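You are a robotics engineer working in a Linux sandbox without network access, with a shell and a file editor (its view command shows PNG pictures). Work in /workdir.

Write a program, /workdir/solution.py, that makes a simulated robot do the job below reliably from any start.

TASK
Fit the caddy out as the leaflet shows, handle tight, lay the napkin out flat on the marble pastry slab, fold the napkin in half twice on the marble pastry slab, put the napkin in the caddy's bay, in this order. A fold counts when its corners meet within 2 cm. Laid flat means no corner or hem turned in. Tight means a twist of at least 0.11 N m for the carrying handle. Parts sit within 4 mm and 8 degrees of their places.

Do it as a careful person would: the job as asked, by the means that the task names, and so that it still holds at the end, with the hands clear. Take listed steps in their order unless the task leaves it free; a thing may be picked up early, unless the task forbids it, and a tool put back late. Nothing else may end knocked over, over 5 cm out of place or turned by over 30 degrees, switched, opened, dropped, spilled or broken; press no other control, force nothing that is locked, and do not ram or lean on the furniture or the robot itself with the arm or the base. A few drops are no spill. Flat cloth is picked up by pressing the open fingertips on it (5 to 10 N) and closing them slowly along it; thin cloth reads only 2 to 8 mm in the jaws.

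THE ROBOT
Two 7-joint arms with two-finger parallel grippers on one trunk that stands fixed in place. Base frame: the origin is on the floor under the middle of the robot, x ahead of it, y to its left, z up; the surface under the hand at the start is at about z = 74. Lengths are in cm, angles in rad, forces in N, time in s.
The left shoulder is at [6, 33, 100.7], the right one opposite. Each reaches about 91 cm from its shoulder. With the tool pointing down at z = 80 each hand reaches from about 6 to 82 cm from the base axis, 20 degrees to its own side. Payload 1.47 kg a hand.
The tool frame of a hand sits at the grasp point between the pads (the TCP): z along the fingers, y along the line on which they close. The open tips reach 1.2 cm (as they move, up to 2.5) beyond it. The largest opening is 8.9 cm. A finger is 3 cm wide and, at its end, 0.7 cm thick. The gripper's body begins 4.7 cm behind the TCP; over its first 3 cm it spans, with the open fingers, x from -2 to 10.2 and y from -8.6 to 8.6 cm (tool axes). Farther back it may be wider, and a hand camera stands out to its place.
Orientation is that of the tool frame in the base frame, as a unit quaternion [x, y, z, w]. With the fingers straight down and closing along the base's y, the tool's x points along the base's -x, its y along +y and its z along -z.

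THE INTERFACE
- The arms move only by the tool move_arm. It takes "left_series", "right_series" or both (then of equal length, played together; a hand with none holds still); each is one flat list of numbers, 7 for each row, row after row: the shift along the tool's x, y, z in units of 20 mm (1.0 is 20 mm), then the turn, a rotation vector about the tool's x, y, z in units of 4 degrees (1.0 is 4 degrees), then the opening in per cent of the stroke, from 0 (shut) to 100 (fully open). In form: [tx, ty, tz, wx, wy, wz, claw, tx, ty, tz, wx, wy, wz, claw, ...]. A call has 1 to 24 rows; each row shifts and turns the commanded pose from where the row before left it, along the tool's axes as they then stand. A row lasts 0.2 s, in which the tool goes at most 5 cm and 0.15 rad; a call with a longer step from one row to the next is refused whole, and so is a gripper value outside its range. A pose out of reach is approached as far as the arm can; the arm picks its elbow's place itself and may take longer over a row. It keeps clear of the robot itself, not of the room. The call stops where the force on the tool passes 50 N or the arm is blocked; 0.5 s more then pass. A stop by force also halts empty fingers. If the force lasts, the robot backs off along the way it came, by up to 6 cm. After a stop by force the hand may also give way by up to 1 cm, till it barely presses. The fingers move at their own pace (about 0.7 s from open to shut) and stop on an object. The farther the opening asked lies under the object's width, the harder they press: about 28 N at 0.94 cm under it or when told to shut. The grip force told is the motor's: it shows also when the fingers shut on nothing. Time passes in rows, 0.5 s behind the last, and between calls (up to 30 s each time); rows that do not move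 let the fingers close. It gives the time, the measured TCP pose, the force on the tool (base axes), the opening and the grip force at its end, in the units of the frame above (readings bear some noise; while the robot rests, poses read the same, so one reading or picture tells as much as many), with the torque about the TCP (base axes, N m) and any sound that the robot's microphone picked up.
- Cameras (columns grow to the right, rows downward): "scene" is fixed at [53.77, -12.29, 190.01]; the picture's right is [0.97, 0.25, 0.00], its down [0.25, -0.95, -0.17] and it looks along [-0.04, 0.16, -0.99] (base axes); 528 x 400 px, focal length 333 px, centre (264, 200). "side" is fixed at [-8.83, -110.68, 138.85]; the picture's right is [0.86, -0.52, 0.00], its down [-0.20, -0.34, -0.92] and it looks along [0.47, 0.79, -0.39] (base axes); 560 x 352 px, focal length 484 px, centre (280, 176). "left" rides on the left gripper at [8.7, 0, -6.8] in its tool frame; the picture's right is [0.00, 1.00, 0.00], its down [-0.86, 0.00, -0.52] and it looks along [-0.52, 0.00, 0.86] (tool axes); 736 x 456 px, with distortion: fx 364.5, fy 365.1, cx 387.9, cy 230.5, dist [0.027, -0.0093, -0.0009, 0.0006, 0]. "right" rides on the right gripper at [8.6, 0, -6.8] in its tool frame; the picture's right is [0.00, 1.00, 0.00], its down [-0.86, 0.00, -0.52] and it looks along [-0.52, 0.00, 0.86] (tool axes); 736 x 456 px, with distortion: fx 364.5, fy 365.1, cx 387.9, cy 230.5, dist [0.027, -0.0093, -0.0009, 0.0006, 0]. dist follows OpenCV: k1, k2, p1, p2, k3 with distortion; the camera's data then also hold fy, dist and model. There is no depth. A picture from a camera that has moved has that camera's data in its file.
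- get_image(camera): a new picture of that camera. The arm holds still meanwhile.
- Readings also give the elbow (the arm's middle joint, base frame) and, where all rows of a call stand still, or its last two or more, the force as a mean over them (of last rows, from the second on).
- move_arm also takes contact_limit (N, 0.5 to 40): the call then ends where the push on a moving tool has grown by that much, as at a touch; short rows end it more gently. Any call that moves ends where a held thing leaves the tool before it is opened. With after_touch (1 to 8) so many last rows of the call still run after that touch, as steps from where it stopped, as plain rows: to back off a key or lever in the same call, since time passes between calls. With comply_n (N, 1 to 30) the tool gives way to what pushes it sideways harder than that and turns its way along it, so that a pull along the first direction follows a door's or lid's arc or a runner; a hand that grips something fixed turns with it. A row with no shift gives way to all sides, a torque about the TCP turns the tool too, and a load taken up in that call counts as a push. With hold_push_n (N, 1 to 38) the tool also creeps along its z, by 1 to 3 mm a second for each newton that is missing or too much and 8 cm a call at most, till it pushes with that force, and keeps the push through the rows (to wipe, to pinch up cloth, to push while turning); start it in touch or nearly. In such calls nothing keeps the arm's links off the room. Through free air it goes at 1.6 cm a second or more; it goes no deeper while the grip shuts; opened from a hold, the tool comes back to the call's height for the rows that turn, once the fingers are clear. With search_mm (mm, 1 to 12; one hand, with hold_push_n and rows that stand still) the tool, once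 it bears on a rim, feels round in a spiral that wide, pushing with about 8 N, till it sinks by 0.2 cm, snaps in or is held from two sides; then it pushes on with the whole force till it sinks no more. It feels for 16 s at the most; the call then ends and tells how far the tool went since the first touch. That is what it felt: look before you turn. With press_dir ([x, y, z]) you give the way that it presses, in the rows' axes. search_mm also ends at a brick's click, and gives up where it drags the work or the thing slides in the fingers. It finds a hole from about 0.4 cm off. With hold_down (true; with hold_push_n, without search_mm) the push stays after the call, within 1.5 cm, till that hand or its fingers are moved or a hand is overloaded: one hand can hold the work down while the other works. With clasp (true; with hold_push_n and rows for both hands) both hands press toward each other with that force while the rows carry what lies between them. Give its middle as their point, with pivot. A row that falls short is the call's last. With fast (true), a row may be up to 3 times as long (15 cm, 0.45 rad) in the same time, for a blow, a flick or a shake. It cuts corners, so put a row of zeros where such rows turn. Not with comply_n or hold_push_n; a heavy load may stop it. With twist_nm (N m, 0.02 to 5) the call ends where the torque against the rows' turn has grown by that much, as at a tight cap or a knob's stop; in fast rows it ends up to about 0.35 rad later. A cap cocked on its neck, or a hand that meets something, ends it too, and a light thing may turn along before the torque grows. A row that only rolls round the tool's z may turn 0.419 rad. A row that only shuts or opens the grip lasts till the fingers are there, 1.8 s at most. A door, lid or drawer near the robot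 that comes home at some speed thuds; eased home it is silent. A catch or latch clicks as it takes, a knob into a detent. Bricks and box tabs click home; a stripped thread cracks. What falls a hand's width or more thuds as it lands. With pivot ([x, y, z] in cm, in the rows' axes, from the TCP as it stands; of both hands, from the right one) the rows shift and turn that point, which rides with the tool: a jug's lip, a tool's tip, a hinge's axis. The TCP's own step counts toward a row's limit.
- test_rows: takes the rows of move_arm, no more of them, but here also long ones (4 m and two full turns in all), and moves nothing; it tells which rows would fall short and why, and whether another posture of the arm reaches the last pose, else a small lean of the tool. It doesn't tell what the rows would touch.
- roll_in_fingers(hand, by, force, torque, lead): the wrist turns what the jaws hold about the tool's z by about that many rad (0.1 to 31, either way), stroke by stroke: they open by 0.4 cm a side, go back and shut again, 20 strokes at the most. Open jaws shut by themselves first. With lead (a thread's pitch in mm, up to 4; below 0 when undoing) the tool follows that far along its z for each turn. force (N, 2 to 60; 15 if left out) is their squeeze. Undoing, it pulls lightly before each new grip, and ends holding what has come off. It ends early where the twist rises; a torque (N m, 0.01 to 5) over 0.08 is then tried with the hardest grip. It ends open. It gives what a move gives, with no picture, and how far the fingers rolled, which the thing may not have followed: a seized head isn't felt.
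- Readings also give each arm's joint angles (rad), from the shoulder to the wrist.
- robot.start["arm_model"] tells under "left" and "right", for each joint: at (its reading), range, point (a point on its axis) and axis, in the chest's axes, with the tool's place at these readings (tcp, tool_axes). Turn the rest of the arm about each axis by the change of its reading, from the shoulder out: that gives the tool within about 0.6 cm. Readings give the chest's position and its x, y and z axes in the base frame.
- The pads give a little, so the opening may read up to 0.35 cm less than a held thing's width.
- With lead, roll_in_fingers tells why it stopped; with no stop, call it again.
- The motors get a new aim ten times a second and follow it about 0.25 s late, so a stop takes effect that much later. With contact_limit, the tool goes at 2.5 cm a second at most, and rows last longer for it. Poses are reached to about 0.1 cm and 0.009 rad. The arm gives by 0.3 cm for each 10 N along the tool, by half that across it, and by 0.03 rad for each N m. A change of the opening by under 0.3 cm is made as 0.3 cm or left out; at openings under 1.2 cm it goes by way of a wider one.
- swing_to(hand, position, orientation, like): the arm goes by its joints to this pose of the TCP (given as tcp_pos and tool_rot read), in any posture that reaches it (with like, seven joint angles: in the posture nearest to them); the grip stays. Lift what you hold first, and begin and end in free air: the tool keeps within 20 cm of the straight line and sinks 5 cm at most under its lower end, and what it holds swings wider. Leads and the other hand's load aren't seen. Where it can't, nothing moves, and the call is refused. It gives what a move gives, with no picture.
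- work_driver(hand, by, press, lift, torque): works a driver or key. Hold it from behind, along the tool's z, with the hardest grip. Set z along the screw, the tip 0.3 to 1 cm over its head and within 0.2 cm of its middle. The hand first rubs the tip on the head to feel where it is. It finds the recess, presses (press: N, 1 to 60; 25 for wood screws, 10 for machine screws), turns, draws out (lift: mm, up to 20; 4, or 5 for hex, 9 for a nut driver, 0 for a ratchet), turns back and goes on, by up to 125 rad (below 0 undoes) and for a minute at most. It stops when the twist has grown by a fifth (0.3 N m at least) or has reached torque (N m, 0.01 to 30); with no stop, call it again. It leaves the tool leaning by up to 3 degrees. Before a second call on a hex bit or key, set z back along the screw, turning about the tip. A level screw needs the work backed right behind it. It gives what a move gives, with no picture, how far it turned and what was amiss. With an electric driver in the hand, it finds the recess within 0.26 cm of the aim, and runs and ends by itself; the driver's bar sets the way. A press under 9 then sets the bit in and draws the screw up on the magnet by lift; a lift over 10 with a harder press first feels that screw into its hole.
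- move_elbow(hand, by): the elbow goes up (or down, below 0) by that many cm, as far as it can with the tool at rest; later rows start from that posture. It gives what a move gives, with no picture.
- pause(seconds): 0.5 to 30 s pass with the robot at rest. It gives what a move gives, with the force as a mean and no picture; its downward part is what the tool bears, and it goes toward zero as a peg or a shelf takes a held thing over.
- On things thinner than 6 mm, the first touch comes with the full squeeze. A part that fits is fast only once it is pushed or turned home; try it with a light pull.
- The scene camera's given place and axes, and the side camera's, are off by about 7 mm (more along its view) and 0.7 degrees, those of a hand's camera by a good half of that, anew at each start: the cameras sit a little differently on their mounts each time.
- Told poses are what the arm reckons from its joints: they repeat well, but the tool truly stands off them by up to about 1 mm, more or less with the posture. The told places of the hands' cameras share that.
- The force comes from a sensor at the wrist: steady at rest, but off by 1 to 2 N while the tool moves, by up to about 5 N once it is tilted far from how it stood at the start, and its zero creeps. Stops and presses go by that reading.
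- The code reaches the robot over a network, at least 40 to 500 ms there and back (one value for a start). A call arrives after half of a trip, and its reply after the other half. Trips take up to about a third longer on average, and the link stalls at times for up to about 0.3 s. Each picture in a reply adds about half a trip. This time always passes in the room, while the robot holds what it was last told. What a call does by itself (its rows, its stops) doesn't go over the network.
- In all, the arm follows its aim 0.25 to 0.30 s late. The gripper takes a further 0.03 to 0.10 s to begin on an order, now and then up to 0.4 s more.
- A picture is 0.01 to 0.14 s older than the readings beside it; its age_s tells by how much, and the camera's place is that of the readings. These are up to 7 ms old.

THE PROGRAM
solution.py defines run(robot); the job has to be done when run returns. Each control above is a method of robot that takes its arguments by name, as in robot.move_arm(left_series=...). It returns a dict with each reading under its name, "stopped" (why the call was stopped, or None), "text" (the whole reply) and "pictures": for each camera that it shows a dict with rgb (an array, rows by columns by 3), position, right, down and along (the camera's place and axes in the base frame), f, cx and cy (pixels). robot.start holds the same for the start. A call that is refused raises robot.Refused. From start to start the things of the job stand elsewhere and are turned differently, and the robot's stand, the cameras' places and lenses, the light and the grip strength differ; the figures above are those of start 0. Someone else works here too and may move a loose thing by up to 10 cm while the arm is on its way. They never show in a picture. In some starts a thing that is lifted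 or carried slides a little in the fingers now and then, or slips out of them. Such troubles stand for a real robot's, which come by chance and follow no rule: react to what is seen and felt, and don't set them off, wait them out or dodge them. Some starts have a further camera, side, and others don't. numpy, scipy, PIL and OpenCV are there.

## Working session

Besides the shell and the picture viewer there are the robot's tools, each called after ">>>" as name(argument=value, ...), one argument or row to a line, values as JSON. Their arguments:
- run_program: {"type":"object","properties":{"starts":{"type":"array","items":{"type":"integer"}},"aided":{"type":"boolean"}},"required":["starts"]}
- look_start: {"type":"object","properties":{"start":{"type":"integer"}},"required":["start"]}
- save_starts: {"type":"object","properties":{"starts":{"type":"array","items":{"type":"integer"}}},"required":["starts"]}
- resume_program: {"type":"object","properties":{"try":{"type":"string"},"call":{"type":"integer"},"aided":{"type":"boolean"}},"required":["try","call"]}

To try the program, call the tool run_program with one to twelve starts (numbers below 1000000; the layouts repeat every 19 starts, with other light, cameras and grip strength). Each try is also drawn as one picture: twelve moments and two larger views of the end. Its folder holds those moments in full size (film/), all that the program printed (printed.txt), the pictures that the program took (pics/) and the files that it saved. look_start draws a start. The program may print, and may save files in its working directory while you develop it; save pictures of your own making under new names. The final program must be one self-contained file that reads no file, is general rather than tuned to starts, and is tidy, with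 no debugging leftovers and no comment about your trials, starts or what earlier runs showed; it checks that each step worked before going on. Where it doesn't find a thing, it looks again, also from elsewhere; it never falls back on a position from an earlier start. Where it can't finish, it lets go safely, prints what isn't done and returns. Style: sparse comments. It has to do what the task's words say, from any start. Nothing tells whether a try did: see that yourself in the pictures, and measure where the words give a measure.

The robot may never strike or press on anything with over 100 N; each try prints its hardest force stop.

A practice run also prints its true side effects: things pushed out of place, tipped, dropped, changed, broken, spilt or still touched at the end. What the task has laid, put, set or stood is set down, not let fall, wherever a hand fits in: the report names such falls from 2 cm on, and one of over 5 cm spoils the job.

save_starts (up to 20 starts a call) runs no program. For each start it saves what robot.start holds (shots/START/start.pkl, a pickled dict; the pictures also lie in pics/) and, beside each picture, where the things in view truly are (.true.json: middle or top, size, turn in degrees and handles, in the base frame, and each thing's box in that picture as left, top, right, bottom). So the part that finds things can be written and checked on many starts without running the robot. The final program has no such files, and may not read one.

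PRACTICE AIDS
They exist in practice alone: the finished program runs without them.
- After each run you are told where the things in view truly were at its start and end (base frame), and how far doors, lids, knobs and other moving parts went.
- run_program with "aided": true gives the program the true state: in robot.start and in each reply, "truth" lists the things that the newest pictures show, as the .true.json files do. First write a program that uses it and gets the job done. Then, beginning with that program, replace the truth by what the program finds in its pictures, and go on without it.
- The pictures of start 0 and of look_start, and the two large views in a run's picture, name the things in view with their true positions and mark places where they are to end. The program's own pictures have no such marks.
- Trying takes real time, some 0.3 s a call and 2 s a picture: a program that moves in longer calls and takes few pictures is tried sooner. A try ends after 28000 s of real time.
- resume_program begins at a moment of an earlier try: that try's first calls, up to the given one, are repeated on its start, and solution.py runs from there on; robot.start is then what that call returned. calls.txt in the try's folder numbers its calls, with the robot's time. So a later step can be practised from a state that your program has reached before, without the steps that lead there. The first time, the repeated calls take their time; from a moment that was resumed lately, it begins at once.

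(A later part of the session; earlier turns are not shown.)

>>> run_program(
  starts=[25,26,37,41,62,84,106,126,146,169,205,306],
  aided=true,
)

```text
start 25: the program ran to its end; ended at 497 s after 256 calls; force stops 0; side effects: none; picture: runs/009_start25/film.png
truly, at the start (base frame, cm): table caddy middle [39.5, 20.5, 75.9], turned -86.0 degrees; salt shaker middle [25.7, 38.1, 78.3], turned 51.0 degrees; pepper shaker middle [26.6, 52.4, 75.7], turned -176.0 degrees; toothpick holder middle [34.7, 38.2, 78.1], turned -86.0 degrees; mustard pot middle [38.2, 46.3, 77.1], turned -132.0 degrees; mustard pot lid middle [49.2, 38.1, 76.3], turned 11.0 degrees; carrying handle middle [48.2, 45.9, 81.1], turned -86.0 degrees; napkin middle [59.1, -28.3, 75.9], its own corners [[54.6, -34.2, 74.1], [52.8, -23.2, 74.2], [69.7, -22.3, 74.1], [70.1, -37.4, 74.1]], 26% lying open; marble pastry slab top [44.5, -19.5, 74.0], turned 90.0 degrees; caddy's bay top [36.6, 20.3, 75.6], turned -86.0 degrees; small maple board middle [39.0, 28.0, 74.5], turned -86.0 degrees; caddy leaflet middle [70.1, 19.2, 87.3], turned -93.0 degrees; handle block middle [48.2, 45.9, 75.8], turned -86.0 degrees
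truly, at the end (base frame, cm): table caddy middle [39.5, 20.5, 75.9], turned -86.0 degrees; salt shaker middle [50.0, 31.2, 78.9], turned 56.0 degrees; pepper shaker middle [26.6, 52.4, 75.7], turned -176.0 degrees; toothpick holder middle [34.7, 38.2, 78.1], turned -86.0 degrees; mustard pot middle [38.2, 46.3, 77.1], turned -132.0 degrees; mustard pot lid middle [49.2, 38.1, 76.3], turned 11.0 degrees; carrying handle middle [50.8, 21.7, 81.3], turned -114.0 degrees; napkin middle [59.1, -28.3, 75.9], its own corners [[54.6, -34.2, 74.1], [52.8, -23.2, 74.2], [69.7, -22.3, 74.1], [70.1, -37.4, 74.1]], 26% lying open; marble pastry slab top [44.5, -19.5, 74.0], turned 90.0 degrees; caddy's bay top [36.6, 20.3, 75.6], turned -86.0 degrees; small maple board middle [39.0, 28.0, 74.5], turned -86.0 degrees; caddy leaflet middle [70.1, 19.2, 87.3], turned -93.0 degrees

start 26: the program ran to its end; ended at 320 s after 147 calls; force stops 0; side effects: none; picture: runs/009_start26/film.png
truly, at the start (base frame, cm): table caddy middle [47.2, 14.4, 75.9], turned -84.0 degrees; salt shaker middle [34.3, 31.0, 78.3], turned -84.0 degrees; pepper shaker middle [30.7, 39.8, 78.3], turned -6.0 degrees; toothpick holder middle [41.7, 31.9, 78.1], turned -84.0 degrees; mustard pot middle [39.7, 43.3, 76.8], turned -59.0 degrees; mustard pot lid middle [47.3, 32.2, 76.3], turned 81.0 degrees; carrying handle middle [54.9, 40.1, 81.1], turned -84.0 degrees; napkin middle [62.0, -26.4, 75.8], its own corners [[63.5, -34.2, 74.1], [54.9, -27.7, 74.2], [68.2, -15.9, 74.1], [76.1, -28.1, 74.1]], 28% lying open; marble pastry slab top [49.5, -24.5, 74.0], turned 90.0 degrees; caddy's bay top [44.4, 14.1, 75.6], turned -84.0 degrees; small maple board middle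 [46.4, 21.8, 74.5], turned -84.0 degrees; handle block middle [54.9, 40.1, 75.8], turned -84.0 degrees; caddy leaflet middle [78.4, 22.1, 87.3], turned -91.0 degrees
truly, at the end (base frame, cm): table caddy middle [47.6, 14.4, 75.9], turned -85.0 degrees; salt shaker middle [58.1, 25.2, 78.9], turned -61.0 degrees; pepper shaker middle [58.3, 20.5, 78.9], turned 85.0 degrees; toothpick holder middle [59.1, 11.3, 78.7], turned 159.0 degrees; mustard pot middle [59.6, 5.9, 77.7], turned -107.0 degrees; mustard pot lid middle [59.6, 5.9, 80.5], turned 58.0 degrees; carrying handle middle [58.8, 15.7, 81.3], turned 115.0 degrees; napkin middle [62.0, -26.4, 75.8], its own corners [[63.5, -34.2, 74.1], [54.9, -27.7, 74.2], [68.2, -15.9, 74.1], [76.1, -28.1, 74.1]], 28% lying open; marble pastry slab top [49.5, -24.5, 74.0], turned 90.0 degrees; caddy's bay top [44.7, 14.1, 75.6], turned -85.0 degrees; small maple board middle [46.4, 21.8, 74.5], turned -84.0 degrees; handle block middle [54.8, 40.1, 75.8], turned -83.0 degrees; caddy leaflet middle [78.4, 22.1, 87.3], turned -91.0 degrees

start 37: the program ran to its end; ended at 240 s after 123 calls; force stops 0; side effects: none; picture: runs/009_start37/film.png
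truly, at the start (base frame, cm): table caddy middle [48.5, 18.0, 75.9], turned -90.0 degrees; salt shaker middle [41.3, 44.9, 78.3], turned 54.0 degrees; pepper shaker middle [34.3, 43.6, 78.3], turned -177.0 degrees; toothpick holder middle [45.9, 34.3, 78.1], turned -95.0 degrees; mustard pot middle [64.5, 35.9, 76.8], turned 47.0 degrees; mustard pot lid middle [53.0, 36.5, 76.3], turned -90.0 degrees; carrying handle middle [59.0, 42.7, 81.1], turned -90.0 degrees; napkin middle [64.2, -25.9, 75.9], its own corners [[65.9, -33.6, 74.1], [56.8, -27.7, 74.1], [69.8, -15.8, 74.1], [78.8, -27.0, 74.1]], 29% lying open; marble pastry slab top [54.5, -19.5, 74.0], turned 90.0 degrees; caddy's bay top [45.6, 18.0, 75.6], turned -90.0 degrees; small maple board middle [48.5, 25.5, 74.5], turned -90.0 degrees; handle block middle [59.0, 42.7, 75.8], turned -90.0 degrees
truly, at the end (base frame, cm): table caddy middle [48.5, 18.1, 75.9], turned -91.0 degrees; salt shaker middle [59.9, 28.0, 78.9], turned 31.0 degrees; pepper shaker middle [59.8, 23.2, 78.9], turned 18.0 degrees; toothpick holder middle [59.8, 14.0, 78.7], turned 97.0 degrees; mustard pot middle [64.7, 35.9, 76.8], turned 45.0 degrees; mustard pot lid middle [53.0, 36.5, 76.3], turned -90.0 degrees; carrying handle middle [59.8, 18.4, 81.3], turned -111.0 degrees; napkin middle [64.2, -25.9, 75.9], its own corners [[65.9, -33.6, 74.1], [56.8, -27.7, 74.1], [69.8, -15.8, 74.1], [78.8, -27.0, 74.1]], 29% lying open; marble pastry slab top [54.5, -19.5, 74.0], turned 90.0 degrees; caddy's bay top [45.6, 18.1, 75.6], turned -91.0 degrees; handle block middle [58.8, 42.6, 75.8], turned -90.0 degrees; caddy leaflet middle [84.9, 26.6, 87.3], turned -105.0 degrees; small maple board middle [48.5, 25.5, 74.5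], turned -90.0 degrees

start 41: the program ran to its end; ended at 215 s after 150 calls; force stops 0; side effects: none; picture: runs/009_start41/film.png
truly, at the start (base frame, cm): table caddy middle [44.6, 7.5, 75.9], turned -173.0 degrees; salt shaker middle [35.9, 26.7, 78.3], turned -89.0 degrees; pepper shaker middle [37.4, 34.9, 78.3], turned -154.0 degrees; toothpick holder middle [43.4, 26.8, 78.1], turned -89.0 degrees; mustard pot middle [46.6, 35.6, 77.1], turned -142.0 degrees; mustard pot lid middle [51.4, 27.4, 76.3], turned -89.0 degrees; carrying handle middle [57.3, 33.7, 81.1], turned -89.0 degrees; napkin middle [66.4, -34.7, 75.9], its own corners [[65.9, -43.1, 74.1], [58.6, -34.5, 74.2], [72.8, -24.7, 74.1], [80.9, -35.9, 74.1]], 26% lying open; marble pastry slab top [54.5, -29.5, 74.0], turned 90.0 degrees; caddy's bay top [44.2, 10.4, 75.6], turned -173.0 degrees; small maple board middle [47.1, 16.4, 74.5], turned -89.0 degrees; handle block middle [57.3, 33.7, 75.8], turned -89.0 degrees
truly, at the end (base frame, cm): table caddy middle [44.6, 7.5, 75.9], turned -173.0 degrees; salt shaker middle [35.9, 26.7, 78.3], turned -89.0 degrees; pepper shaker middle [37.4, 34.9, 78.3], turned -154.0 degrees; toothpick holder middle [43.4, 26.8, 78.1], turned -89.0 degrees; mustard pot middle [46.6, 35.6, 77.1], turned -142.0 degrees; mustard pot lid middle [51.4, 27.4, 76.3], turned -89.0 degrees; carrying handle middle [46.4, -3.6, 81.6], turned -140.0 degrees; napkin middle [66.4, -34.7, 75.9], its own corners [[65.9, -43.1, 74.1], [58.6, -34.5, 74.2], [72.8, -24.7, 74.1], [80.9, -35.9, 74.1]], 26% lying open; marble pastry slab top [54.5, -29.5, 74.0], turned 90.0 degrees; caddy's bay top [44.2, 10.4, 75.6], turned -173.0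 degrees; small maple board middle [47.1, 16.4, 74.5], turned -89.0 degrees; handle block middle [57.2, 33.7, 75.8], turned -89.0 degrees; caddy leaflet middle [83.5, 3.3, 87.3], turned -93.0 degrees

start 62: the program ran to its end; ended at 23 s after 13 calls; force stops 0; side effects: none; picture: runs/009_start62/film.png
truly, at the start (base frame, cm): table caddy middle [55.6, 19.9, 75.9], turned -91.0 degrees; salt shaker middle [42.5, 36.0, 78.3], turned -90.0 degrees; pepper shaker middle [45.7, 41.5, 78.3], turned 80.0 degrees; toothpick holder middle [50.0, 36.0, 78.1], turned -90.0 degrees; mustard pot middle [57.2, 44.9, 77.1], turned -37.0 degrees; mustard pot lid middle [58.0, 36.5, 76.3], turned -90.0 degrees; carrying handle middle [64.0, 42.7, 81.1], turned -90.0 degrees; napkin middle [74.3, -15.8, 75.9], its own corners [[73.8, -24.7, 74.1], [66.3, -15.7, 74.1], [81.8, -6.1, 74.1], [89.2, -18.3, 74.1]], 30% lying open; marble pastry slab top [59.5, -19.5, 74.0], turned 90.0 degrees; caddy's bay top [52.7, 20.0, 75.6], turned -91.0 degrees; small maple board middle [53.5, 25.5, 74.5], turned -90.0 degrees; handle block middle [64.0, 42.7, 75.8], turned -90.0 degrees
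truly, at the end (base frame, cm): table caddy middle [55.6, 19.9, 75.9], turned -91.0 degrees; salt shaker middle [42.5, 36.0, 78.3], turned -90.0 degrees; pepper shaker middle [45.7, 41.5, 78.3], turned 80.0 degrees; toothpick holder middle [50.0, 36.0, 78.1], turned -90.0 degrees; mustard pot middle [57.2, 44.9, 77.1], turned -37.0 degrees; mustard pot lid middle [58.0, 36.5, 76.3], turned -90.0 degrees; carrying handle middle [64.0, 42.7, 81.1], turned -90.0 degrees; napkin middle [74.3, -15.8, 75.9], its own corners [[73.8, -24.7, 74.1], [66.3, -15.7, 74.1], [81.8, -6.1, 74.1], [89.2, -18.3, 74.1]], 30% lying open; marble pastry slab top [59.5, -19.5, 74.0], turned 90.0 degrees; caddy's bay top [52.7, 20.0, 75.6], turned -91.0 degrees

start 84: the program ran to its end; ended at 279 s after 146 calls; force stops 0; side effects: none; picture: runs/009_start84/film.png
truly, at the start (base frame, cm): table caddy middle [48.4, 14.5, 75.9], turned -90.0 degrees; salt shaker middle [34.9, 33.4, 78.3], turned 70.0 degrees; pepper shaker middle [35.2, 39.0, 78.3], turned -15.0 degrees; toothpick holder middle [44.8, 32.5, 78.1], turned -90.0 degrees; mustard pot middle [49.6, 41.0, 77.1], turned 70.0 degrees; mustard pot lid middle [52.8, 33.1, 76.3], turned -90.0 degrees; carrying handle middle [58.8, 39.3, 81.1], turned -90.0 degrees; napkin middle [73.9, -25.0, 75.8], its own corners [[74.3, -32.3, 74.1], [66.1, -25.9, 74.2], [80.7, -14.0, 74.1], [88.1, -28.7, 74.1]], 31% lying open; marble pastry slab top [54.5, -24.5, 74.0], turned 90.0 degrees; caddy's bay top [45.5, 14.5, 75.6], turned -90.0 degrees; small maple board middle [48.4, 22.0, 74.5], turned -90.0 degrees; handle block middle [58.8, 39.3, 75.8], turned -90.0 degrees; caddy leaflet middle [78.2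, 26.8, 87.3], turned -84.0 degrees
truly, at the end (base frame, cm): table caddy middle [48.5, 14.5, 75.9], turned -90.0 degrees; salt shaker middle [59.7, 24.6, 78.9], turned 55.0 degrees; pepper shaker middle [59.8, 19.8, 78.9], turned 172.0 degrees; toothpick holder middle [59.7, 10.7, 78.7], turned 90.0 degrees; mustard pot middle [59.9, 5.2, 77.7], turned 41.0 degrees; mustard pot lid middle [59.9, 5.1, 80.5], turned -119.0 degrees; carrying handle middle [59.7, 15.0, 81.3], turned -104.0 degrees; napkin middle [73.9, -25.0, 75.8], its own corners [[74.3, -32.3, 74.1], [66.1, -25.9, 74.2], [80.7, -14.0, 74.1], [88.1, -28.7, 74.1]], 31% lying open; marble pastry slab top [54.5, -24.5, 74.0], turned 90.0 degrees; caddy's bay top [45.6, 14.5, 75.6], turned -90.0 degrees; small maple board middle [48.4, 22.0, 74.5], turned -90.0 degrees; handle block middle [58.8, 39.3, 75.8], turned -90.0 degrees; caddy leaflet middle [78.2, 26.8, 87.3], turned -84.0 degrees

start 106: the program ran to its end; ended at 262 s after 134 calls; force stops 0; side effects: none; picture: runs/009_start106/film.png
truly, at the start (base frame, cm): table caddy middle [48.3, 10.1, 75.9], turned -94.0 degrees; salt shaker middle [35.5, 30.5, 78.3], turned -22.0 degrees; pepper shaker middle [40.8, 35.9, 78.3], turned -22.0 degrees; toothpick holder middle [46.0, 28.3, 78.1], turned -94.0 degrees; mustard pot middle [49.4, 36.4, 77.1], turned 69.0 degrees; mustard pot lid middle [54.0, 28.2, 76.3], turned -94.0 degrees; carrying handle middle [60.4, 34.0, 81.1], turned -94.0 degrees; napkin middle [64.8, -32.9, 76.1], its own corners [[60.6, -39.6, 74.1], [58.1, -28.6, 74.2], [75.2, -28.1, 74.1], [74.3, -43.3, 74.1]], 26% lying open; marble pastry slab top [54.5, -29.5, 74.0], turned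 90.0 degrees; caddy's bay top [45.4, 10.2, 75.6], turned -94.0 degrees; small maple board middle [48.8, 17.5, 74.5], turned -94.0 degrees; handle block middle [60.4, 34.0, 75.8], turned -94.0 degrees; caddy leaflet middle [82.3, 6.8, 87.3], turned -102.0 degrees
truly, at the end (base frame, cm): table caddy middle [48.3, 10.2, 75.9], turned -93.0 degrees; salt shaker middle [60.2, 19.5, 78.9], turned -30.0 degrees; pepper shaker middle [59.9, 14.8, 78.9], turned -180.0 degrees; toothpick holder middle [59.5, 5.5, 78.7], turned 109.0 degrees; mustard pot middle [59.0, 0.1, 77.7], turned 24.0 degrees; mustard pot lid middle [59.0, 0.1, 80.5], turned -117.0 degrees; carrying handle middle [59.7, 9.9, 81.3], turned -109.0 degrees; napkin middle [64.8, -32.9, 76.1], its own corners [[60.6, -39.6, 74.1], [58.1, -28.6, 74.2], [75.2, -28.1, 74.1], [74.3, -43.3, 74.1]], 26% lying open; marble pastry slab top [54.5, -29.5, 74.0], turned 90.0 degrees; caddy's bay top [45.5, 10.3, 75.6], turned -93.0 degrees; small maple board middle [48.8, 17.6, 74.5], turned -94.0 degrees; handle block middle [60.3, 34.0, 75.8], turned -94.0 degrees; caddy leaflet middle [82.3, 6.8, 87.3], turned -102.0 degrees

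start 126: the program ran to its end; ended at 329 s after 155 calls; force stops 0; side effects: none; picture: runs/009_start126/film.png
truly, at the start (base frame, cm): table caddy middle [40.6, 22.9, 75.9], turned -80.0 degrees; salt shaker middle [41.0, 47.6, 78.3], turned 129.0 degrees; pepper shaker middle [24.9, 47.6, 78.3], turned -71.0 degrees; toothpick holder middle [35.7, 40.3, 78.1], turned 139.0 degrees; mustard pot middle [34.4, 47.2, 77.1], turned -80.0 degrees; mustard pot lid middle [41.9, 41.8, 76.3], turned -80.0 degrees; carrying handle middle [46.8, 49.0, 81.1], turned -80.0 degrees; napkin middle [61.8, -22.1, 75.9], its own corners [[59.6, -30.0, 74.1], [53.8, -21.3, 74.1], [71.2, -15.5, 74.1], [76.1, -23.8, 74.1]], 26% lying open; marble pastry slab top [44.5, -14.5, 74.0], turned 90.0 degrees; caddy's bay top [37.8, 22.4, 75.6], turned -80.0 degrees; handle block middle [46.8, 49.0, 75.8], turned -80.0 degrees; small maple board middle [39.3, 30.2, 74.5], turned -80.0 degrees; caddy leaflet middle [74.6, 29.6, 87.3], turned -76.0 degrees
truly, at the end (base frame, cm): table caddy middle [40.6, 22.9, 75.9], turned -80.0 degrees; salt shaker middle [50.1, 34.7, 78.9], turned 129.0 degrees; pepper shaker middle [50.9, 30.0, 78.9], turned -56.0 degrees; toothpick holder middle [52.4, 20.8, 78.7], turned -24.0 degrees; mustard pot middle [53.4, 15.6, 77.7], turned -125.0 degrees; mustard pot lid middle [53.4, 15.5, 80.5], turned -117.0 degrees; carrying handle middle [51.7, 25.2, 81.3], turned -104.0 degrees; napkin middle [61.8, -22.1, 75.9], its own corners [[59.6, -30.0, 74.1], [53.8, -21.3, 74.1], [71.2, -15.5, 74.1], [76.1, -23.8, 74.1]], 26% lying open; marble pastry slab top [44.5, -14.5, 74.0], turned 90.0 degrees; caddy's bay top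 [37.8, 22.4, 75.6], turned -80.0 degrees; small maple board middle [39.3, 30.2, 74.5], turned -80.0 degrees; handle block middle [46.7, 48.9, 75.8], turned -80.0 degrees; caddy leaflet middle [74.6, 29.6, 87.3], turned -76.0 degrees

start 146: the program ran to its end; ended at 123 s after 72 calls; force stops 0; side effects: none; picture: runs/009_start146/film.png
truly, at the start (base frame, cm): table caddy middle [38.2, 18.2, 75.9], turned -92.0 degrees; salt shaker middle [27.1, 38.0, 78.3], turned -102.0 degrees; pepper shaker middle [29.9, 45.7, 78.3], turned -101.0 degrees; toothpick holder middle [34.4, 34.3, 78.1], turned -14.0 degrees; mustard pot middle [42.8, 45.9, 77.1], turned -163.0 degrees; mustard pot lid middle [43.1, 36.6, 76.3], turned -92.0 degrees; carrying handle middle [49.3, 42.7, 81.1], turned -92.0 degrees; napkin middle [59.8, -32.1, 75.9], its own corners [[57.9, -40.1, 74.1], [50.7, -32.3, 74.1], [65.8, -21.3, 74.1], [75.0, -34.1, 74.1]], 28% lying open; marble pastry slab top [44.5, -19.5, 74.0], turned 90.0 degrees; caddy's bay top [35.3, 18.3, 75.6], turned -92.0 degrees; small maple board middle [38.4, 25.7, 74.5], turned -92.0 degrees; handle block middle [49.3, 42.7, 75.8], turned -92.0 degrees
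truly, at the end (base frame, cm): table caddy middle [38.2, 18.2, 75.9], turned -92.0 degrees; salt shaker middle [27.1, 38.0, 78.3], turned -102.0 degrees; pepper shaker middle [29.9, 45.7, 78.3], turned -101.0 degrees; toothpick holder middle [34.4, 34.3, 78.1], turned -14.0 degrees; mustard pot middle [42.8, 45.9, 77.1], turned -163.0 degrees; mustard pot lid middle [43.2, 36.6, 76.3], turned -91.0 degrees; carrying handle middle [46.7, 15.3, 77.4], turned 77.0 degrees; napkin middle [59.8, -32.1, 75.9], its own corners [[57.9, -40.1, 74.1], [50.7, -32.3, 74.1], [65.8, -21.3, 74.1], [75.0, -34.1, 74.1]], 28% lying open; marble pastry slab top [44.5, -19.5, 74.0], turned 90.0 degrees; caddy's bay top [35.3, 18.3, 75.6], turned -92.0 degrees; small maple board middle [38.4, 25.7, 74.5], turned -91.0 degrees; handle block middle [49.2, 42.6, 75.8], turned -91.0 degrees; caddy leaflet middle [71.5, 14.4, 87.3], turned -92.0 degrees

start 169: the program ran to its end; ended at 141 s after 72 calls; force stops 0; side effects: none; picture: runs/009_start169/film.png
truly, at the start (base frame, cm): table caddy middle [39.2, 23.1, 75.9], turned -87.0 degrees; salt shaker middle [25.8, 41.8, 78.3], turned 148.0 degrees; pepper shaker middle [26.8, 47.5, 78.3], turned -87.0 degrees; toothpick holder middle [48.7, 41.1, 78.1], turned -33.0 degrees; mustard pot middle [41.5, 50.8, 77.1], turned 110.0 degrees; mustard pot lid middle [34.0, 41.0, 76.3], turned 124.0 degrees; carrying handle middle [48.3, 48.3, 81.1], turned -87.0 degrees; napkin middle [59.1, -23.6, 75.9], its own corners [[55.8, -31.0, 74.1], [51.7, -20.7, 74.2], [68.5, -17.6, 74.1], [69.9, -32.3, 74.1]], 28% lying open; marble pastry slab top [44.5, -14.5, 74.0], turned 90.0 degrees; caddy's bay top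 [36.3, 22.9, 75.6], turned -87.0 degrees; small maple board middle [38.8, 30.6, 74.5], turned -87.0 degrees; handle block middle [48.3, 48.3, 75.8], turned -87.0 degrees
truly, at the end (base frame, cm): table caddy middle [39.2, 23.1, 75.9], turned -87.0 degrees; salt shaker middle [25.8, 41.8, 78.3], turned 148.0 degrees; pepper shaker middle [26.8, 47.5, 78.3], turned -87.0 degrees; toothpick holder middle [48.7, 41.1, 78.1], turned -33.0 degrees; mustard pot middle [41.5, 50.8, 77.1], turned 110.0 degrees; mustard pot lid middle [34.0, 41.0, 76.3], turned 124.0 degrees; carrying handle middle [48.3, 48.3, 81.1], turned -87.0 degrees; napkin middle [59.1, -23.6, 75.9], its own corners [[55.8, -31.0, 74.1], [51.7, -20.7, 74.2], [68.5, -17.6, 74.1], [69.9, -32.3, 74.1]], 28% lying open; marble pastry slab top [44.5, -14.5, 74.0], turned 90.0 degrees; caddy's bay top [36.3, 22.9, 75.6], turned -87.0 degrees; caddy leaflet middle [75.0, 30.2, 87.3], turned -101.0 degrees; small maple board middle [38.8, 30.6, 74.5], turned -87.0 degrees; handle block middle [48.3, 48.3, 75.8], turned -87.0 degrees

start 205: the program ran to its end; ended at 288 s after 135 calls; force stops 0; side effects: none; picture: runs/009_start205/film.png
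truly, at the start (base frame, cm): table caddy middle [53.6, 9.5, 75.9], turned 94.0 degrees; salt shaker middle [47.3, 39.7, 78.3], turned -95.0 degrees; pepper shaker middle [66.3, 31.5, 78.3], turned 93.0 degrees; toothpick holder middle [53.0, 27.4, 78.1], turned 171.0 degrees; mustard pot middle [54.8, 40.1, 77.1], turned -76.0 degrees; mustard pot lid middle [58.0, 32.4, 76.3], turned -89.0 degrees; carrying handle middle [63.8, 38.7, 81.1], turned -89.0 degrees; napkin middle [72.0, -31.6, 76.1], its own corners [[70.2, -39.1, 74.1], [64.5, -30.5, 74.2], [80.4, -25.0, 74.1], [83.6, -37.1, 74.1]], 27% lying open; marble pastry slab top [59.5, -24.5, 74.0], turned 90.0 degrees; caddy's bay top [56.4, 9.6, 75.6], turned 94.0 degrees; small maple board middle [53.8, 21.3, 74.5], turned -89.0 degrees; handle block middle [63.8, 38.7, 75.8], turned -89.0 degrees; caddy leaflet middle [83.3, 23.7, 87.3], turned -96.0 degrees
truly, at the end (base frame, cm): table caddy middle [53.2, 9.5, 75.9], turned 94.0 degrees; salt shaker middle [42.7, -1.3, 78.9], turned -147.0 degrees; pepper shaker middle [42.3, 3.5, 78.9], turned 56.0 degrees; toothpick holder middle [41.5, 12.6, 78.7], turned -45.0 degrees; mustard pot middle [41.2, 18.1, 77.7], turned -106.0 degrees; mustard pot lid middle [41.2, 18.2, 80.5], turned -111.0 degrees; carrying handle middle [41.9, 8.3, 81.3], turned -118.0 degrees; napkin middle [72.0, -31.6, 76.1], its own corners [[70.2, -39.1, 74.1], [64.5, -30.5, 74.2], [80.4, -25.0, 74.1], [83.6, -37.1, 74.1]], 27% lying open; marble pastry slab top [59.5, -24.5, 74.0], turned 90.0 degrees; caddy's bay top [56.1, 9.7, 75.6], turned 94.0 degrees; small maple board middle [53.8, 21.3, 74.5], turned -89.0 degrees; handle block middle [63.8, 38.7, 75.8], turned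 -89.0 degrees; caddy leaflet middle [83.3, 23.7, 87.3], turned -96.0 degrees

start 306: the program ran to its end; ended at 301 s after 136 calls; force stops 0; side effects: none; picture: runs/009_start306/film.png
truly, at the start (base frame, cm): table caddy middle [38.6, 17.5, 75.9], turned -87.0 degrees; salt shaker middle [24.8, 35.7, 78.3], turned 18.0 degrees; pepper shaker middle [26.4, 41.9, 78.3], turned -87.0 degrees; toothpick holder middle [34.2, 35.3, 78.1], turned -87.0 degrees; mustard pot middle [36.2, 44.1, 77.1], turned 36.0 degrees; mustard pot lid middle [49.3, 35.9, 76.3], turned -53.0 degrees; carrying handle middle [47.9, 42.6, 81.1], turned -87.0 degrees; napkin middle [60.8, -27.5, 75.7], its own corners [[59.4, -35.6, 74.1], [52.7, -26.3, 74.2], [69.6, -19.2, 74.1], [72.1, -32.3, 74.1]], 26% lying open; marble pastry slab top [44.5, -19.5, 74.0], turned 90.0 degrees; caddy's bay top [35.7, 17.3, 75.6], turned -87.0 degrees; small maple board middle [38.2, 25.0, 74.5], turned -87.0 degrees; handle block middle [47.9, 42.6, 75.8], turned -87.0 degrees; caddy leaflet middle [73.3, 16.3, 87.3], turned -105.0 degrees
truly, at the end (base frame, cm): table caddy middle [38.6, 17.4, 75.9], turned -88.0 degrees; salt shaker middle [49.4, 27.8, 78.9], turned 3.0 degrees; pepper shaker middle [49.7, 23.0, 78.9], turned -72.0 degrees; toothpick holder middle [50.1, 13.8, 78.7], turned 101.0 degrees; mustard pot middle [50.4, 8.5, 77.7], turned -16.0 degrees; mustard pot lid middle [50.3, 8.5, 80.5], turned -88.0 degrees; carrying handle middle [49.9, 18.2, 81.3], turned -111.0 degrees; napkin middle [60.8, -27.5, 75.7], its own corners [[59.4, -35.6, 74.1], [52.7, -26.3, 74.2], [69.6, -19.2, 74.1], [72.1, -32.3, 74.1]], 26% lying open; marble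 pastry slab top [44.5, -19.5, 74.0], turned 90.0 degrees; caddy's bay top [35.7, 17.2, 75.6], turned -88.0 degrees; small maple board middle [38.2, 25.0, 74.5], turned -87.0 degrees; handle block middle [47.8, 42.6, 75.8], turned -87.0 degrees; caddy leaflet middle [73.3, 16.3, 87.3], turned -105.0 degrees
```

```bash
cd /workdir/runs && for s in 62 41 146 169; do echo == $s; cut -c1-250 009_start$s/log.txt | grep -v -E '^    |found 12 [stpml]' | head -34; done
```

```text
== 62
[23/45]   ! left hand out of reach, approached as far as the arm can: row 18 (row 18: the arm is stretched; short by 1.4 cm and 0.017 rad)
[23/45] Traceback (most recent call last):
  File "solution.py", line 1339, in run
  File "solution.py", line 702, in survey
  File "solution.py", line 679, in calibrate
  File "solution.py", line 389, in go
  File "solution.py", line 384, in move
  File "solution.py", line 375, in play
  File "solution.py", line 1329, in call
  File "solution.py", line 317, in call
<run_path>.Halted: a pose is out of reach

== 41
[45/79] survey [54.59, -29.5] 0.0 74.01 leaf [[84.4, 3.33], -2.57] 0.4300000071525574 {'left': [-0.05, 0.2, 0.93, -0.0, 0.01, 0.01], 'right': [-0.31, 0.52, 0.32, 0.0, -0.0, -0.01]} {'left': [258.5199890136719, 250.22000122070312, 227.41000366210938],
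[45/79] caddy [0.83, 0.93] [[44.5, 7.3], 186.92] {'centre': [44.6, 7.5, 75.9], 'yaw': -173.0, 'tilt': 0, 'foot_top_z': [75.0, 76.8]}
[58/98] found 12 handle [57.39, 33.7, 75.72] 0.91 0.85 ERR [[0.09, 0.01, -0.08], 0]
[58/99]  grasp 7.21 [57.39, 33.71, 86.29] [[0.0, -0.0, 0.0], -0.35] 4.4
[64/105] close 13 handle [-0.13, 0.14, 0.01] [-0.0, 0.0, 1.0] 0.84 0.83 ERR [[-0.04, 0.15, 0.02], 0]
[68/111]  shut 2.56 [-0.26, 0.04, 0.57] [0.01, 0.0, 0.02]
[68/111]  setting 7.23 [46.43, -3.86, 86.51] [[0.0, 0.0, -0.0], -1.14]
[73/119] held 14 handle [-0.02, -0.02, 0.01] 0.68 0.51 ERR [[0.09, 0.19, -0.04], 0] SLID [0.12, 0.01, 0.1] 0.1 0.73 2.56
[73/119]  caddy [-0.03, 0.29] 0.4 0.86
[77/125]  lowered [0.02, -0.07, 0.26] [0.0, 0.3, 1.0]
[81/132]  caddy [-0.01, 0.07] 0.02 0.88
[81/132] seated 15 handle [-0.05, 0.1, 0.26] 0.01 0.77 0.57 ERR [[-0.0, 0.14, -0.03], 0] GOAL [[0.07, 0.05, -0.29], 0]
[81/132] HALT the handle is not tight
[92/145] caddy [0.9, 0.89] [[44.53, 7.38], 187.26] {'centre': [44.6, 7.5, 75.9], 'yaw': -173.0, 'tilt': 0, 'foot_top_z': [75.0, 76.8]}
[103/162] studied 20 handle [33.15, 2.4, 75.31] [0.15, -0.98, 0.1] 0.35 0.5 ERR [[-12.45, 0.79, -5.76], 0]
[103/162]  grasp -0.16 [33.83, -7.32, 77.67] [[0.85, -0.24, 0.0], -1.15] 4.4
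[109/169] close 21 handle [-0.04, 0.42, 0.05] [0.14, -0.99, 0.09] 0.39 0.18 ERR [[-12.54, 1.19, -5.79], 0]
[109/169] HALT the handle is not where it was
[120/184] caddy [0.91, 0.89] [[44.55, 7.39], 187.27] {'centre': [44.6, 7.5, 75.9], 'yaw': -173.0, 'tilt': 0, 'foot_top_z': [75.0, 76.8]}
[132/201] studied 26 handle [46.18, -7.31, 76.98] [0.0, 0.0, 1.0] 0.39 0.49 ERR [[-0.22, -3.71, 0.68], 0]
[132/202]  grasp 8.29 [46.18, -7.31, 87.46] [[-0.0, 0.0, 0.0], -0.78] 4.4
[137/207] close 27 handle [0.51, 0.23, -0.0] [0.0, 0.0, 1.0] 0.29 0.29 ERR [[0.29, -3.48, 0.68], 0]
[137/207] HALT the handle is not where it was
[147/221] caddy [0.91, 0.89] [[44.53, 7.39], 187.26] {'centre': [44.6, 7.5, 75.9], 'yaw': -173.0, 'tilt': 0, 'foot_top_z': [75.0, 76.8]}
[159/238] studied 32 handle [32.95, 2.24, 74.91] [0.17, -0.97, 0.14] 0.33 0.49 ERR [[-12.54, 0.68, -5.93], 0]
[159/238]  grasp -0.06 [33.6, -7.41, 77.54] [[0.87, -0.34, 0.0], -1.02] 4.4
[165/245] close 33 handle [0.11, -0.36, -0.11] [0.17, -0.97, 0.17] 0.4 0.25 ERR [[-12.44, 0.33, -5.93], 0]
[165/245] HALT the handle is not where it was
[176/257] caddy [0.91, 0.88] [[44.52, 7.38], 187.24] {'centre': [44.6, 7.5, 75.9], 'yaw': -173.0, 'tilt': 0, 'foot_top_z': [75.0, 76.8]}
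[188/272] studied 38 handle [46.08, -7.32, 76.88] [0.0, -0.0, 1.0] 0.31 0.45 ERR [[-0.32, -3.72, 0.58], 0]
[188/272]  grasp 8.19 [46.08, -7.32, 87.36] [[0.0, 0.0, -0.0], -0.87] 4.4
[193/277] close 39 handle [0.47, 0.05, -0.01] [0.0, -0.0, 1.0] 0.32 0.3 ERR [[0.15, -3.66, 0.57], 0]
[193/277] HALT the handle is not where it was
[203/291] caddy [0.91, 0.89] [[44.52, 7.38], 187.26] {'centre': [44.6, 7.5, 75.9], 'yaw': -173.0, 'tilt': 0, 'foot_top_z': [75.0, 76.8]}
== 146
[46/61] survey [44.31, -19.57] 0.0 74.0 leaf [[72.2, 14.38], -0.07] 0.550000011920929 {'left': [-0.28, 0.28, 0.43, 0.0, 0.0, -0.0], 'right': [0.12, 0.17, -0.89, 0.01, 0.0, 0.0]} {'left': [214.25999450683594, 193.36000061035156, 171.83999633789062], '
[46/62] caddy [0.91, 0.97] [[37.9, 18.03], -91.51] {'centre': [38.2, 18.2, 75.9], 'yaw': -92.0, 'tilt': 0, 'foot_top_z': [75.0, 76.8]}
[58/78] found 12 handle [49.07, 42.4, 75.8] 0.98 0.81 ERR [[-0.23, -0.29, -0.0], 0]
[58/79]  grasp 5.91 [49.07, 42.41, 86.28] [[0.0, -0.0, 0.0], -0.17] 4.4
[64/87] close 13 handle [0.13, 0.12, 0.0] [0.0, 0.0, 1.0] 0.9 0.87 ERR [[-0.1, -0.17, -0.0], 0]
[70/94]  shut 2.56 [-0.09, 0.09, 0.11] [0.02, 0.01, -0.05]
[70/94]  setting 7.17 [49.24, 18.29, 86.43] [[-0.0, -0.0, 0.0], -0.7]
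[74/101] held 14 handle [-0.03, -0.05, 0.03] 0.51 0.59 ERR [[-0.11, -0.01, 0.01], 1] SLID [-2.03, -0.13, -0.4] 0.25 0.72 2.56
[74/101]  caddy [0.08, 0.1] -0.09 0.82
[77/106]  lowered [0.05, 0.06, 0.71] [-0.3, -0.2, -0.1]
[79/110]  pressed {} [0.12, 0.03, 0.68] [-1.36, 0.47, 5.32]
[95/141]   ! stopped in row 3 (left hand): it sank and bears again, or is held from two sides; the commanded pose is now the measured one
[95/141]  pressed {'search_mm': 3} [0.28, -0.06, -0.6] [-0.72, 0.21, 5.14]
[99/147]  caddy [-0.27, 0.08] 0.1 0.74
[99/147] seated 15 handle [0.2, 0.31, 0.02] 0.01 0.29 0.29 ERR [[2.75, 3.41, 3.92], 96] GOAL [[2.59, 3.11, 3.9], 96]
[99/147] HALT the handle does not sit in its place
[111/162] caddy [0.92, 0.89] [[37.85, 18.05], -91.51] {'centre': [38.2, 18.2, 75.9], 'yaw': -92.0, 'tilt': 0, 'foot_top_z': [75.0, 76.8]}
[123/178] studied 20 handle [41.92, 30.06, 76.27] [1.0, -0.07, -0.01] 0.44 0.52 ERR [[0.51, 14.4, -1.18], 96]
[123/178]  grasp -2.7 [51.88, 30.6, 77.2] [[-0.55, 1.01, 0.0], 2.65] 4.4
[123/178] Traceback (most recent call last):
  File "solution.py", line 1341, in run
  File "solution.py", line 1295, in fit_out
  File "solution.py", line 1276, in fit
  File "solution.py", line 1120, in take
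  File "solution.py", line 1113, in grasp
<run_path>.Failed: there is no room to take the handle

== 169
[54/68] survey [44.44, -14.54] 0.0 74.02 leaf [[78.47, 36.8], -22.72] 0.4000000059604645 {'left': [0.3, 0.14, -0.14, 0.0, -0.0, -0.0], 'right': [0.27, -0.0, 0.67, 0.01, -0.01, -0.0]} {'left': [240.16000366210938, 226.22999572753906, 208.8399963378906
[54/69] caddy [0.72, 0.96] [[39.08, 22.94], -86.91] {'centre': [39.2, 23.1, 75.9], 'yaw': -87.0, 'tilt': 0, 'foot_top_z': [75.0, 76.8]}
[69/88] found 12 handle [4.19, 54.29, 75.68] 0.49 0.63 ERR [[-44.11, 5.99, -0.12], 0]
[69/89]  hint [71.25, 13.69, 76.73] [-0.99, 0.13, -0.03] 0.56 0.67 ERR [[17.7, -33.9, -4.51], 0]
[69/90]  hint [48.48, 41.08, 75.14] [0.0, 0.0, 1.0] 0.75 0.62 ERR [[-0.22, -0.02, 0.14], 0]
[69/91]  hint [41.68, 50.69, 74.87] [-0.09, 0.0, 1.0] 0.65 0.69 ERR [[-0.0, -0.1, -0.14], 0]
[90/118] studied 15 handle [60.99, 19.25, 76.73] [0.42, -0.21, 0.89] 0.38 0.59 ERR [[14.89, -30.15, 0.32], 0]
[108/140] studied 18 toothpick holder [48.54, 41.13, 75.04] [0.0, -0.0, 1.0] 0.72 0.7 ERR [[-0.16, 0.03, 0.04], 0]
[122/158] studied 21 mustard pot [41.28, 50.66, 75.07] [0.0, -0.0, 1.0] 0.77 0.77 ERR [[-0.22, -0.14, 0.07], 0]
[122/158]  grasp 0.36 [64.6, 15.98, 85.68] [[0.7, 0.13, -0.0], -2.18] 4.4
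[134/171] close 22 handle [0.32, -0.49, 0.07] [0.42, -0.2, 0.88] 0.37 0.32 ERR [[15.24, -30.62, 0.38], 0]
[134/171] HALT the handle is not where it was
[140/178]   ! left hand out of reach, approached as far as the arm can: row 3 (row 3: joint 4 at its end (1 is at the shoulder); short by 2.9 cm and 0.0 rad)
[140/178] Traceback (most recent call last):
  File "solution.py", line 1295, in fit_out
  File "solution.py", line 1276, in fit
  File "solution.py", line 1128, in take
<run_path>.Halted: the handle is not where it was

During handling of the above exception, another exception occurred:

Traceback (most recent call last):
  File "solution.py", line 1341, in run
  File "solution.py", line 1300, in fit_out
  File "solution.py", line 1269, in recover
  File "solution.py", line 1013, in find_caddy
  File "solution.py", line 652, in view
  File "solution.py", line 649, in reach
  File "solution.py", line 646, in travel
  File "solution.py", line 389, in go
  File "solution.py", line 384, in move
  File "solution.py", line 375, in play
  File "solution.py", line 1329, in call
  File "solution.py", line 317, in call
```

```bash
cd /workdir/runs && for s in 25 37; do echo == $s; cut -c1-220 009_start$s/log.txt | grep -v -E '^    |^  File' | grep -E 'hint|studied'| head -4;  cut -c1-220 009_start$s/log.txt | grep -v -E '^    |^  File' | grep -A22 -E 'seated [0-9]+ (salt|tooth)' | tail -n 23; done; grep -h ' held ' 009*/log.txt | sed -E 's/.*held [0-9]+ //' | cut -c1-150 | sort | awk 'NR%2'; for s in 26 84 106 126 205 306; do echo $s $(grep -E 'lowered|pressed|HALT' 009_start$s/log.txt | sed -E 's/.*(lowered|pressed) (\{[^}]*\})? ?\[[^,]*,[^,]*, ([^]]*)\].*/\1:\3/; s/lowered/| /; s/pressed//'); done
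```

```text
== 25
[59/100]  hint [27.08, 48.4, 75.93] [-0.12, 0.98, -0.13] 0.56 0.47 ERR [[0.09, -0.75, -0.21], 90]
[59/102]  hint [38.64, 45.96, 74.89] [-0.07, 0.05, 1.0] 0.68 0.72 ERR [[0.29, -0.24, -0.12], 0]
[77/125] studied 15 pepper shaker [34.38, 38.02, 74.53] [0.0, 0.0, 1.0] 0.41 0.36 ERR [[7.78, -14.38, 2.13], 90]
[93/147] studied 18 mustard pot [38.29, 46.18, 75.01] [-0.0, -0.0, 1.0] 0.74 0.78 ERR [[0.09, -0.12, 0.01], 0]
[226/328] seated 24 salt shaker [0.0, -0.02, 0.11] 0.01 0.89 0.77 ERR [[0.14, -0.1, 0.13], 0] GOAL [[0.12, -0.1, 0.02], 0]
[239/348] found 27 pepper shaker [49.84, 31.64, 73.19] 0.31 0.33 ERR [[23.24, -20.76, 0.79], 90]
[239/349]  hint [27.04, 48.7, 76.79] [-0.06, 0.99, -0.15] 0.54 0.46 ERR [[0.23, -0.45, 0.59], 90]
[255/372] studied 30 pepper shaker [34.43, 37.97, 74.26] [0.0, -0.0, 1.0] 0.46 0.37 ERR [[7.83, -14.43, 1.86], 90]
[272/393] found 33 pepper shaker [50.06, 31.04, 75.5] 0.75 0.55 ERR [[23.46, -21.36, 3.1], 90]
[272/394]  hint [50.06, 31.04, 75.5] [-0.0, -0.0, 1.0] 0.75 0.55 ERR [[23.46, -21.36, 3.1], 90]
[285/413] studied 36 pepper shaker [50.02, 31.02, 75.59] [0.0, 0.0, 1.0] 0.8 0.63 ERR [[23.42, -21.38, 3.19], 90]
[285/413]  grasp 0.88 [50.02, 31.02, 81.06] [[0.0, -0.0, 0.0], 0.7] 5.2
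[291/419] close 37 pepper shaker [0.33, -0.22, -0.0] [0.0, -0.0, 1.0] 0.35 0.18 ERR [[23.75, -21.6, 3.22], 90]
[291/419] HALT the pepper shaker is not where it was
[305/436] caddy [0.84, 0.89] [[39.5, 20.31], -86.25] {'centre': [39.5, 20.5, 75.9], 'yaw': -86.0, 'tilt': 0, 'foot_top_z': [75.0, 76.8]}
[317/453] studied 42 pepper shaker [50.01, 31.02, 75.58] [0.0, 0.0, 1.0] 0.8 0.62 ERR [[23.41, -21.38, 3.18], 90]
[317/453]  grasp 0.87 [50.01, 31.02, 81.06] [[0.0, -0.0, 0.0], 0.7] 5.2
[323/460] close 43 pepper shaker [0.27, -0.36, 0.0] [0.0, -0.0, 1.0] 0.31 0.13 ERR [[23.69, -21.73, 3.22], 90]
[323/460] HALT the pepper shaker is not where it was
[337/479] caddy [0.85, 0.9] [[39.47, 20.33], -86.27] {'centre': [39.5, 20.5, 75.9], 'yaw': -86.0, 'tilt': 0, 'foot_top_z': [75.0, 76.8]}
[349/500] studied 48 pepper shaker [50.03, 31.03, 75.62] [0.0, 0.0, 1.0] 0.81 0.62 ERR [[23.43, -21.37, 3.22], 90]
[349/501]  grasp 0.88 [50.03, 31.03, 81.06] [[0.0, -0.0, 0.0], 1.05] 5.2
[356/508] close 49 pepper shaker [0.04, -0.19, -0.0] [-0.0, 0.0, 1.0] 0.3 0.2 ERR [[23.47, -21.56, 3.21], 90]
[356/508] HALT the pepper shaker is not where it was
[369/527] caddy [0.84, 0.9] [[39.48, 20.32], -86.24] {'centre': [39.5, 20.5, 75.9], 'yaw': -86.0, 'tilt': 0, 'foot_top_z': [75.0, 76.8]}
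[382/544] studied 54 pepper shaker [50.02, 31.02, 75.59] [0.0, 0.0, 1.0] 0.79 0.61 ERR [[23.42, -21.38, 3.19], 90]
[382/544]  grasp 0.87 [50.02, 31.02, 81.06] [[0.0, -0.0, 0.0], 0.87] 5.2
== 37
[50/73]  hint [63.81, 35.77, 74.97] [0.45, -0.0, 0.9] 0.69 0.78 ERR [[0.24, -0.13, 0.05], 29]
[63/91] studied 15 mustard pot [63.98, 35.69, 74.74] [0.38, -0.0, 0.93] 0.69 0.77 ERR [[0.27, -0.21, -0.11], 29]
[200/290] close 25 toothpick holder [0.1, 0.05, 0.0] [-0.0, 0.0, 1.0] 0.72 0.52 ERR [[0.22, -0.09, -0.01], 0]
[204/295]  shut 2.81 [-0.08, -0.18, 0.33] [0.04, 0.0, 0.05]
[204/295]  setting 1.22 [59.92, 13.94, 80.81] [[-0.01, -0.01, 0.0], -1.31]
[212/310] held 26 toothpick holder [-0.04, 0.1, 0.0] 0.7 0.44 ERR [[-0.11, 0.08, -0.02], 1] SLID [-0.06, 0.13, 0.1] 0.1 0.76 2.75
[212/310]  caddy [-0.24, 0.18] 0.0 0.91
[217/317]  lowered [-0.03, 0.03, 0.0] [-0.1, -0.2, 0.3]
[220/323]  caddy [0.09, -0.01] -0.13 0.97
[220/323] seated 27 toothpick holder [0.04, -0.14, 0.16] 0.01 0.84 0.57 ERR [[0.03, -0.02, 0.16], 0] GOAL [[-0.03, 0.12, -0.01], 0]
[220/323]  grasp 1.75 [65.58, 35.69, 78.67] [[0.0, 0.39, -0.0], -1.22] 6.2
[225/329] close 28 mustard pot [-0.36, 0.35, 0.23] [0.45, -0.02, 0.89] 0.7 0.55 ERR [[-0.03, 0.11, 0.05], 28]
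[230/334]  shut 4.36 [-0.4, -0.17, 1.66] [0.11, 0.06, 0.2]
[230/334]  setting 0.99 [59.74, 8.68, 80.07] [[0.0, -0.01, 0.0], -1.62]
[231/337]   ! left hand out of reach, approached as far as the arm can: row 3 (row 3: the arm is stretched; short by 3.8 cm and 0.0 rad)
[231/337] HALT a pose is out of reach
[240/352]   ! left hand out of reach, approached as far as the arm can: row 2 (row 2: joint 4 at its end (1 is at the shoulder); short by 0.6 cm and 0.035 rad)
[240/352] Traceback (most recent call last):
<run_path>.Halted: a pose is out of reach

During handling of the above exception, another exception occurred:

Traceback (most recent call last):
<run_path>.Halted: a pose is out of reach

[228/328]   ! stopped in row 3 (left hand): it sank and bears again, or is held from two sides; the commanded pose is now the measured one
[82/117]   ! stopped in row 3 (left hand): it sank and bears again, or is held from two sides; the commanded pose is now the measured one
handle [-0.02, -0.02, 0.01] 0.68 0.51 ERR [[0.09, 0.19, -0.04], 0] SLID [0.12, 0.01, 0.1] 0.1 0.73 2.56
handle [-0.03, -0.05, 0.03] 0.51 0.59 ERR [[-0.11, -0.01, 0.01], 1] SLID [-2.03, -0.13, -0.4] 0.25 0.72 2.56
handle [-0.05, -0.04, 0.02] 0.72 0.54 ERR [[-0.06, -0.07, -0.01], 1] SLID [-0.08, -0.11, 0.09] 0.02 0.77 2.56
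handle [-0.09, 0.05, 0.02] 0.6 0.64 ERR [[-0.1, -0.02, -0.03], 0] SLID [-0.13, 0.06, 0.19] 0.01 0.77 2.56
handle [0.03, -0.07, 0.02] 0.66 0.51 ERR [[-0.01, 0.01, 0.03], 1] SLID [0.06, -0.08, 0.05] 0.01 0.8 2.6
lid [-0.02, 0.11, -0.01] 0.71 0.6 ERR [[0.11, 0.05, 0.09], 0] SLID [-0.08, 0.08, 0.09] 0.02 0.8 1.36
lid [0.02, 0.06, -0.01] 0.77 0.64 ERR [[-0.02, -0.04, 0.09], 0] SLID [-0.0, 0.03, 0.1] 0.04 0.89 1.41
lid [0.06, -0.02, 0.0] 0.8 0.66 ERR [[0.03, -0.08, 0.08], 0] SLID [0.05, -0.09, 0.03] 0.02 0.8 1.41
mustard pot [-0.05, -0.13, 0.01] 0.82 0.75 ERR [[-0.02, 0.16, -0.06], 0] SLID [-0.11, -0.13, 0.04] 0.01 0.9 4.37
mustard pot [-0.13, -0.04, -0.0] 0.83 0.71 ERR [[0.08, 0.05, 0.09], 0] SLID [-0.18, -0.05, 0.01] 0.01 0.92 4.32
mustard pot [0.02, -0.03, 0.0] 0.74 0.69 ERR [[0.09, 0.08, -0.12], 2] SLID [0.07, -0.01, -0.01] 0.02 0.85 4.37
pepper shaker [-0.05, 0.12, -0.04] 0.79 0.57 ERR [[0.03, 0.12, -0.02], 0] SLID [-0.02, 0.13, -0.13] 0.02 0.91 3.4
pepper shaker [0.04, -0.13, 0.03] 0.86 0.6 ERR [[-0.1, -0.05, 0.06], 0] SLID [0.04, -0.13, 0.0] 0.02 0.96 3.37
pepper shaker [0.07, 0.07, 0.03] 0.8 0.51 ERR [[0.1, -0.03, -0.0], 0] SLID [0.08, 0.07, -0.02] 0.02 0.97 3.4
pepper shaker [0.13, 0.09, -0.05] 0.71 0.47 ERR [[-0.05, -0.07, -0.05], 0] SLID [-0.02, 0.05, -0.04] 0.02 0.75 3.36
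salt shaker [-0.02, 0.11, -0.01] 0.82 0.58 ERR [[-0.06, 0.05, -0.05], 0] SLID [-0.03, 0.11, -0.03] 0.01 0.84 3.36
salt shaker [-0.03, 0.03, -0.05] 0.72 0.5 ERR [[0.11, 0.11, 0.07], 0] SLID [-0.01, 0.04, -0.13] 0.01 0.85 3.37
salt shaker [0.01, 0.03, -0.04] 0.84 0.68 ERR [[0.09, 0.11, 0.13], 0] SLID [0.01, 0.04, -0.05] 0.0 0.83 3.36
salt shaker [0.11, 0.11, 0.16] 0.61 0.55 ERR [[0.1, -0.07, 0.22], 1] SLID [0.04, 0.1, 0.26] 0.02 0.86 3.35
toothpick holder [-0.04, 0.1, 0.0] 0.7 0.44 ERR [[-0.11, 0.08, -0.02], 1] SLID [-0.06, 0.13, 0.1] 0.1 0.76 2.75
toothpick holder [0.13, -0.06, 0.01] 0.78 0.55 ERR [[-0.02, 0.13, -0.12], 0] SLID [0.1, -0.05, 0.29] 0.16 0.86 2.76
toothpick holder [0.14, 0.08, 0.02] 0.75 0.49 ERR [[-0.01, 0.03, 0.01], 0] SLID [-0.09, 0.12, 0.37] 0.04 0.87 2.75
26 | :0.3 :0.29 | :1.01 :-0.01 | :0.07 | :1.03 :0.72 :0.41 | :0.82 :-0.08 | :0.04
84 | :0.3 :0.3 | :0.06 | :-0.05 | :1.29 :1.26 :0.34 | :-0.0 | :0.06
106 | :0.27 | :0.01 | :-0.04 | :-0.05 | :-0.06 | :0.05
126 | :0.26 | :0.01 | :0.04 | :0.01 | :-0.04 [271/424] HALT the lid is not where it was | :0.18
205 | :0.74 :0.78 :0.25 | :0.01 | :0.05 | :-0.11 | :-0.03 | :0.01
306 | :0.31 :0.31 | :0.04 | :1.12 :0.04 | :-0.34 | :-0.04 | :0.14
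```

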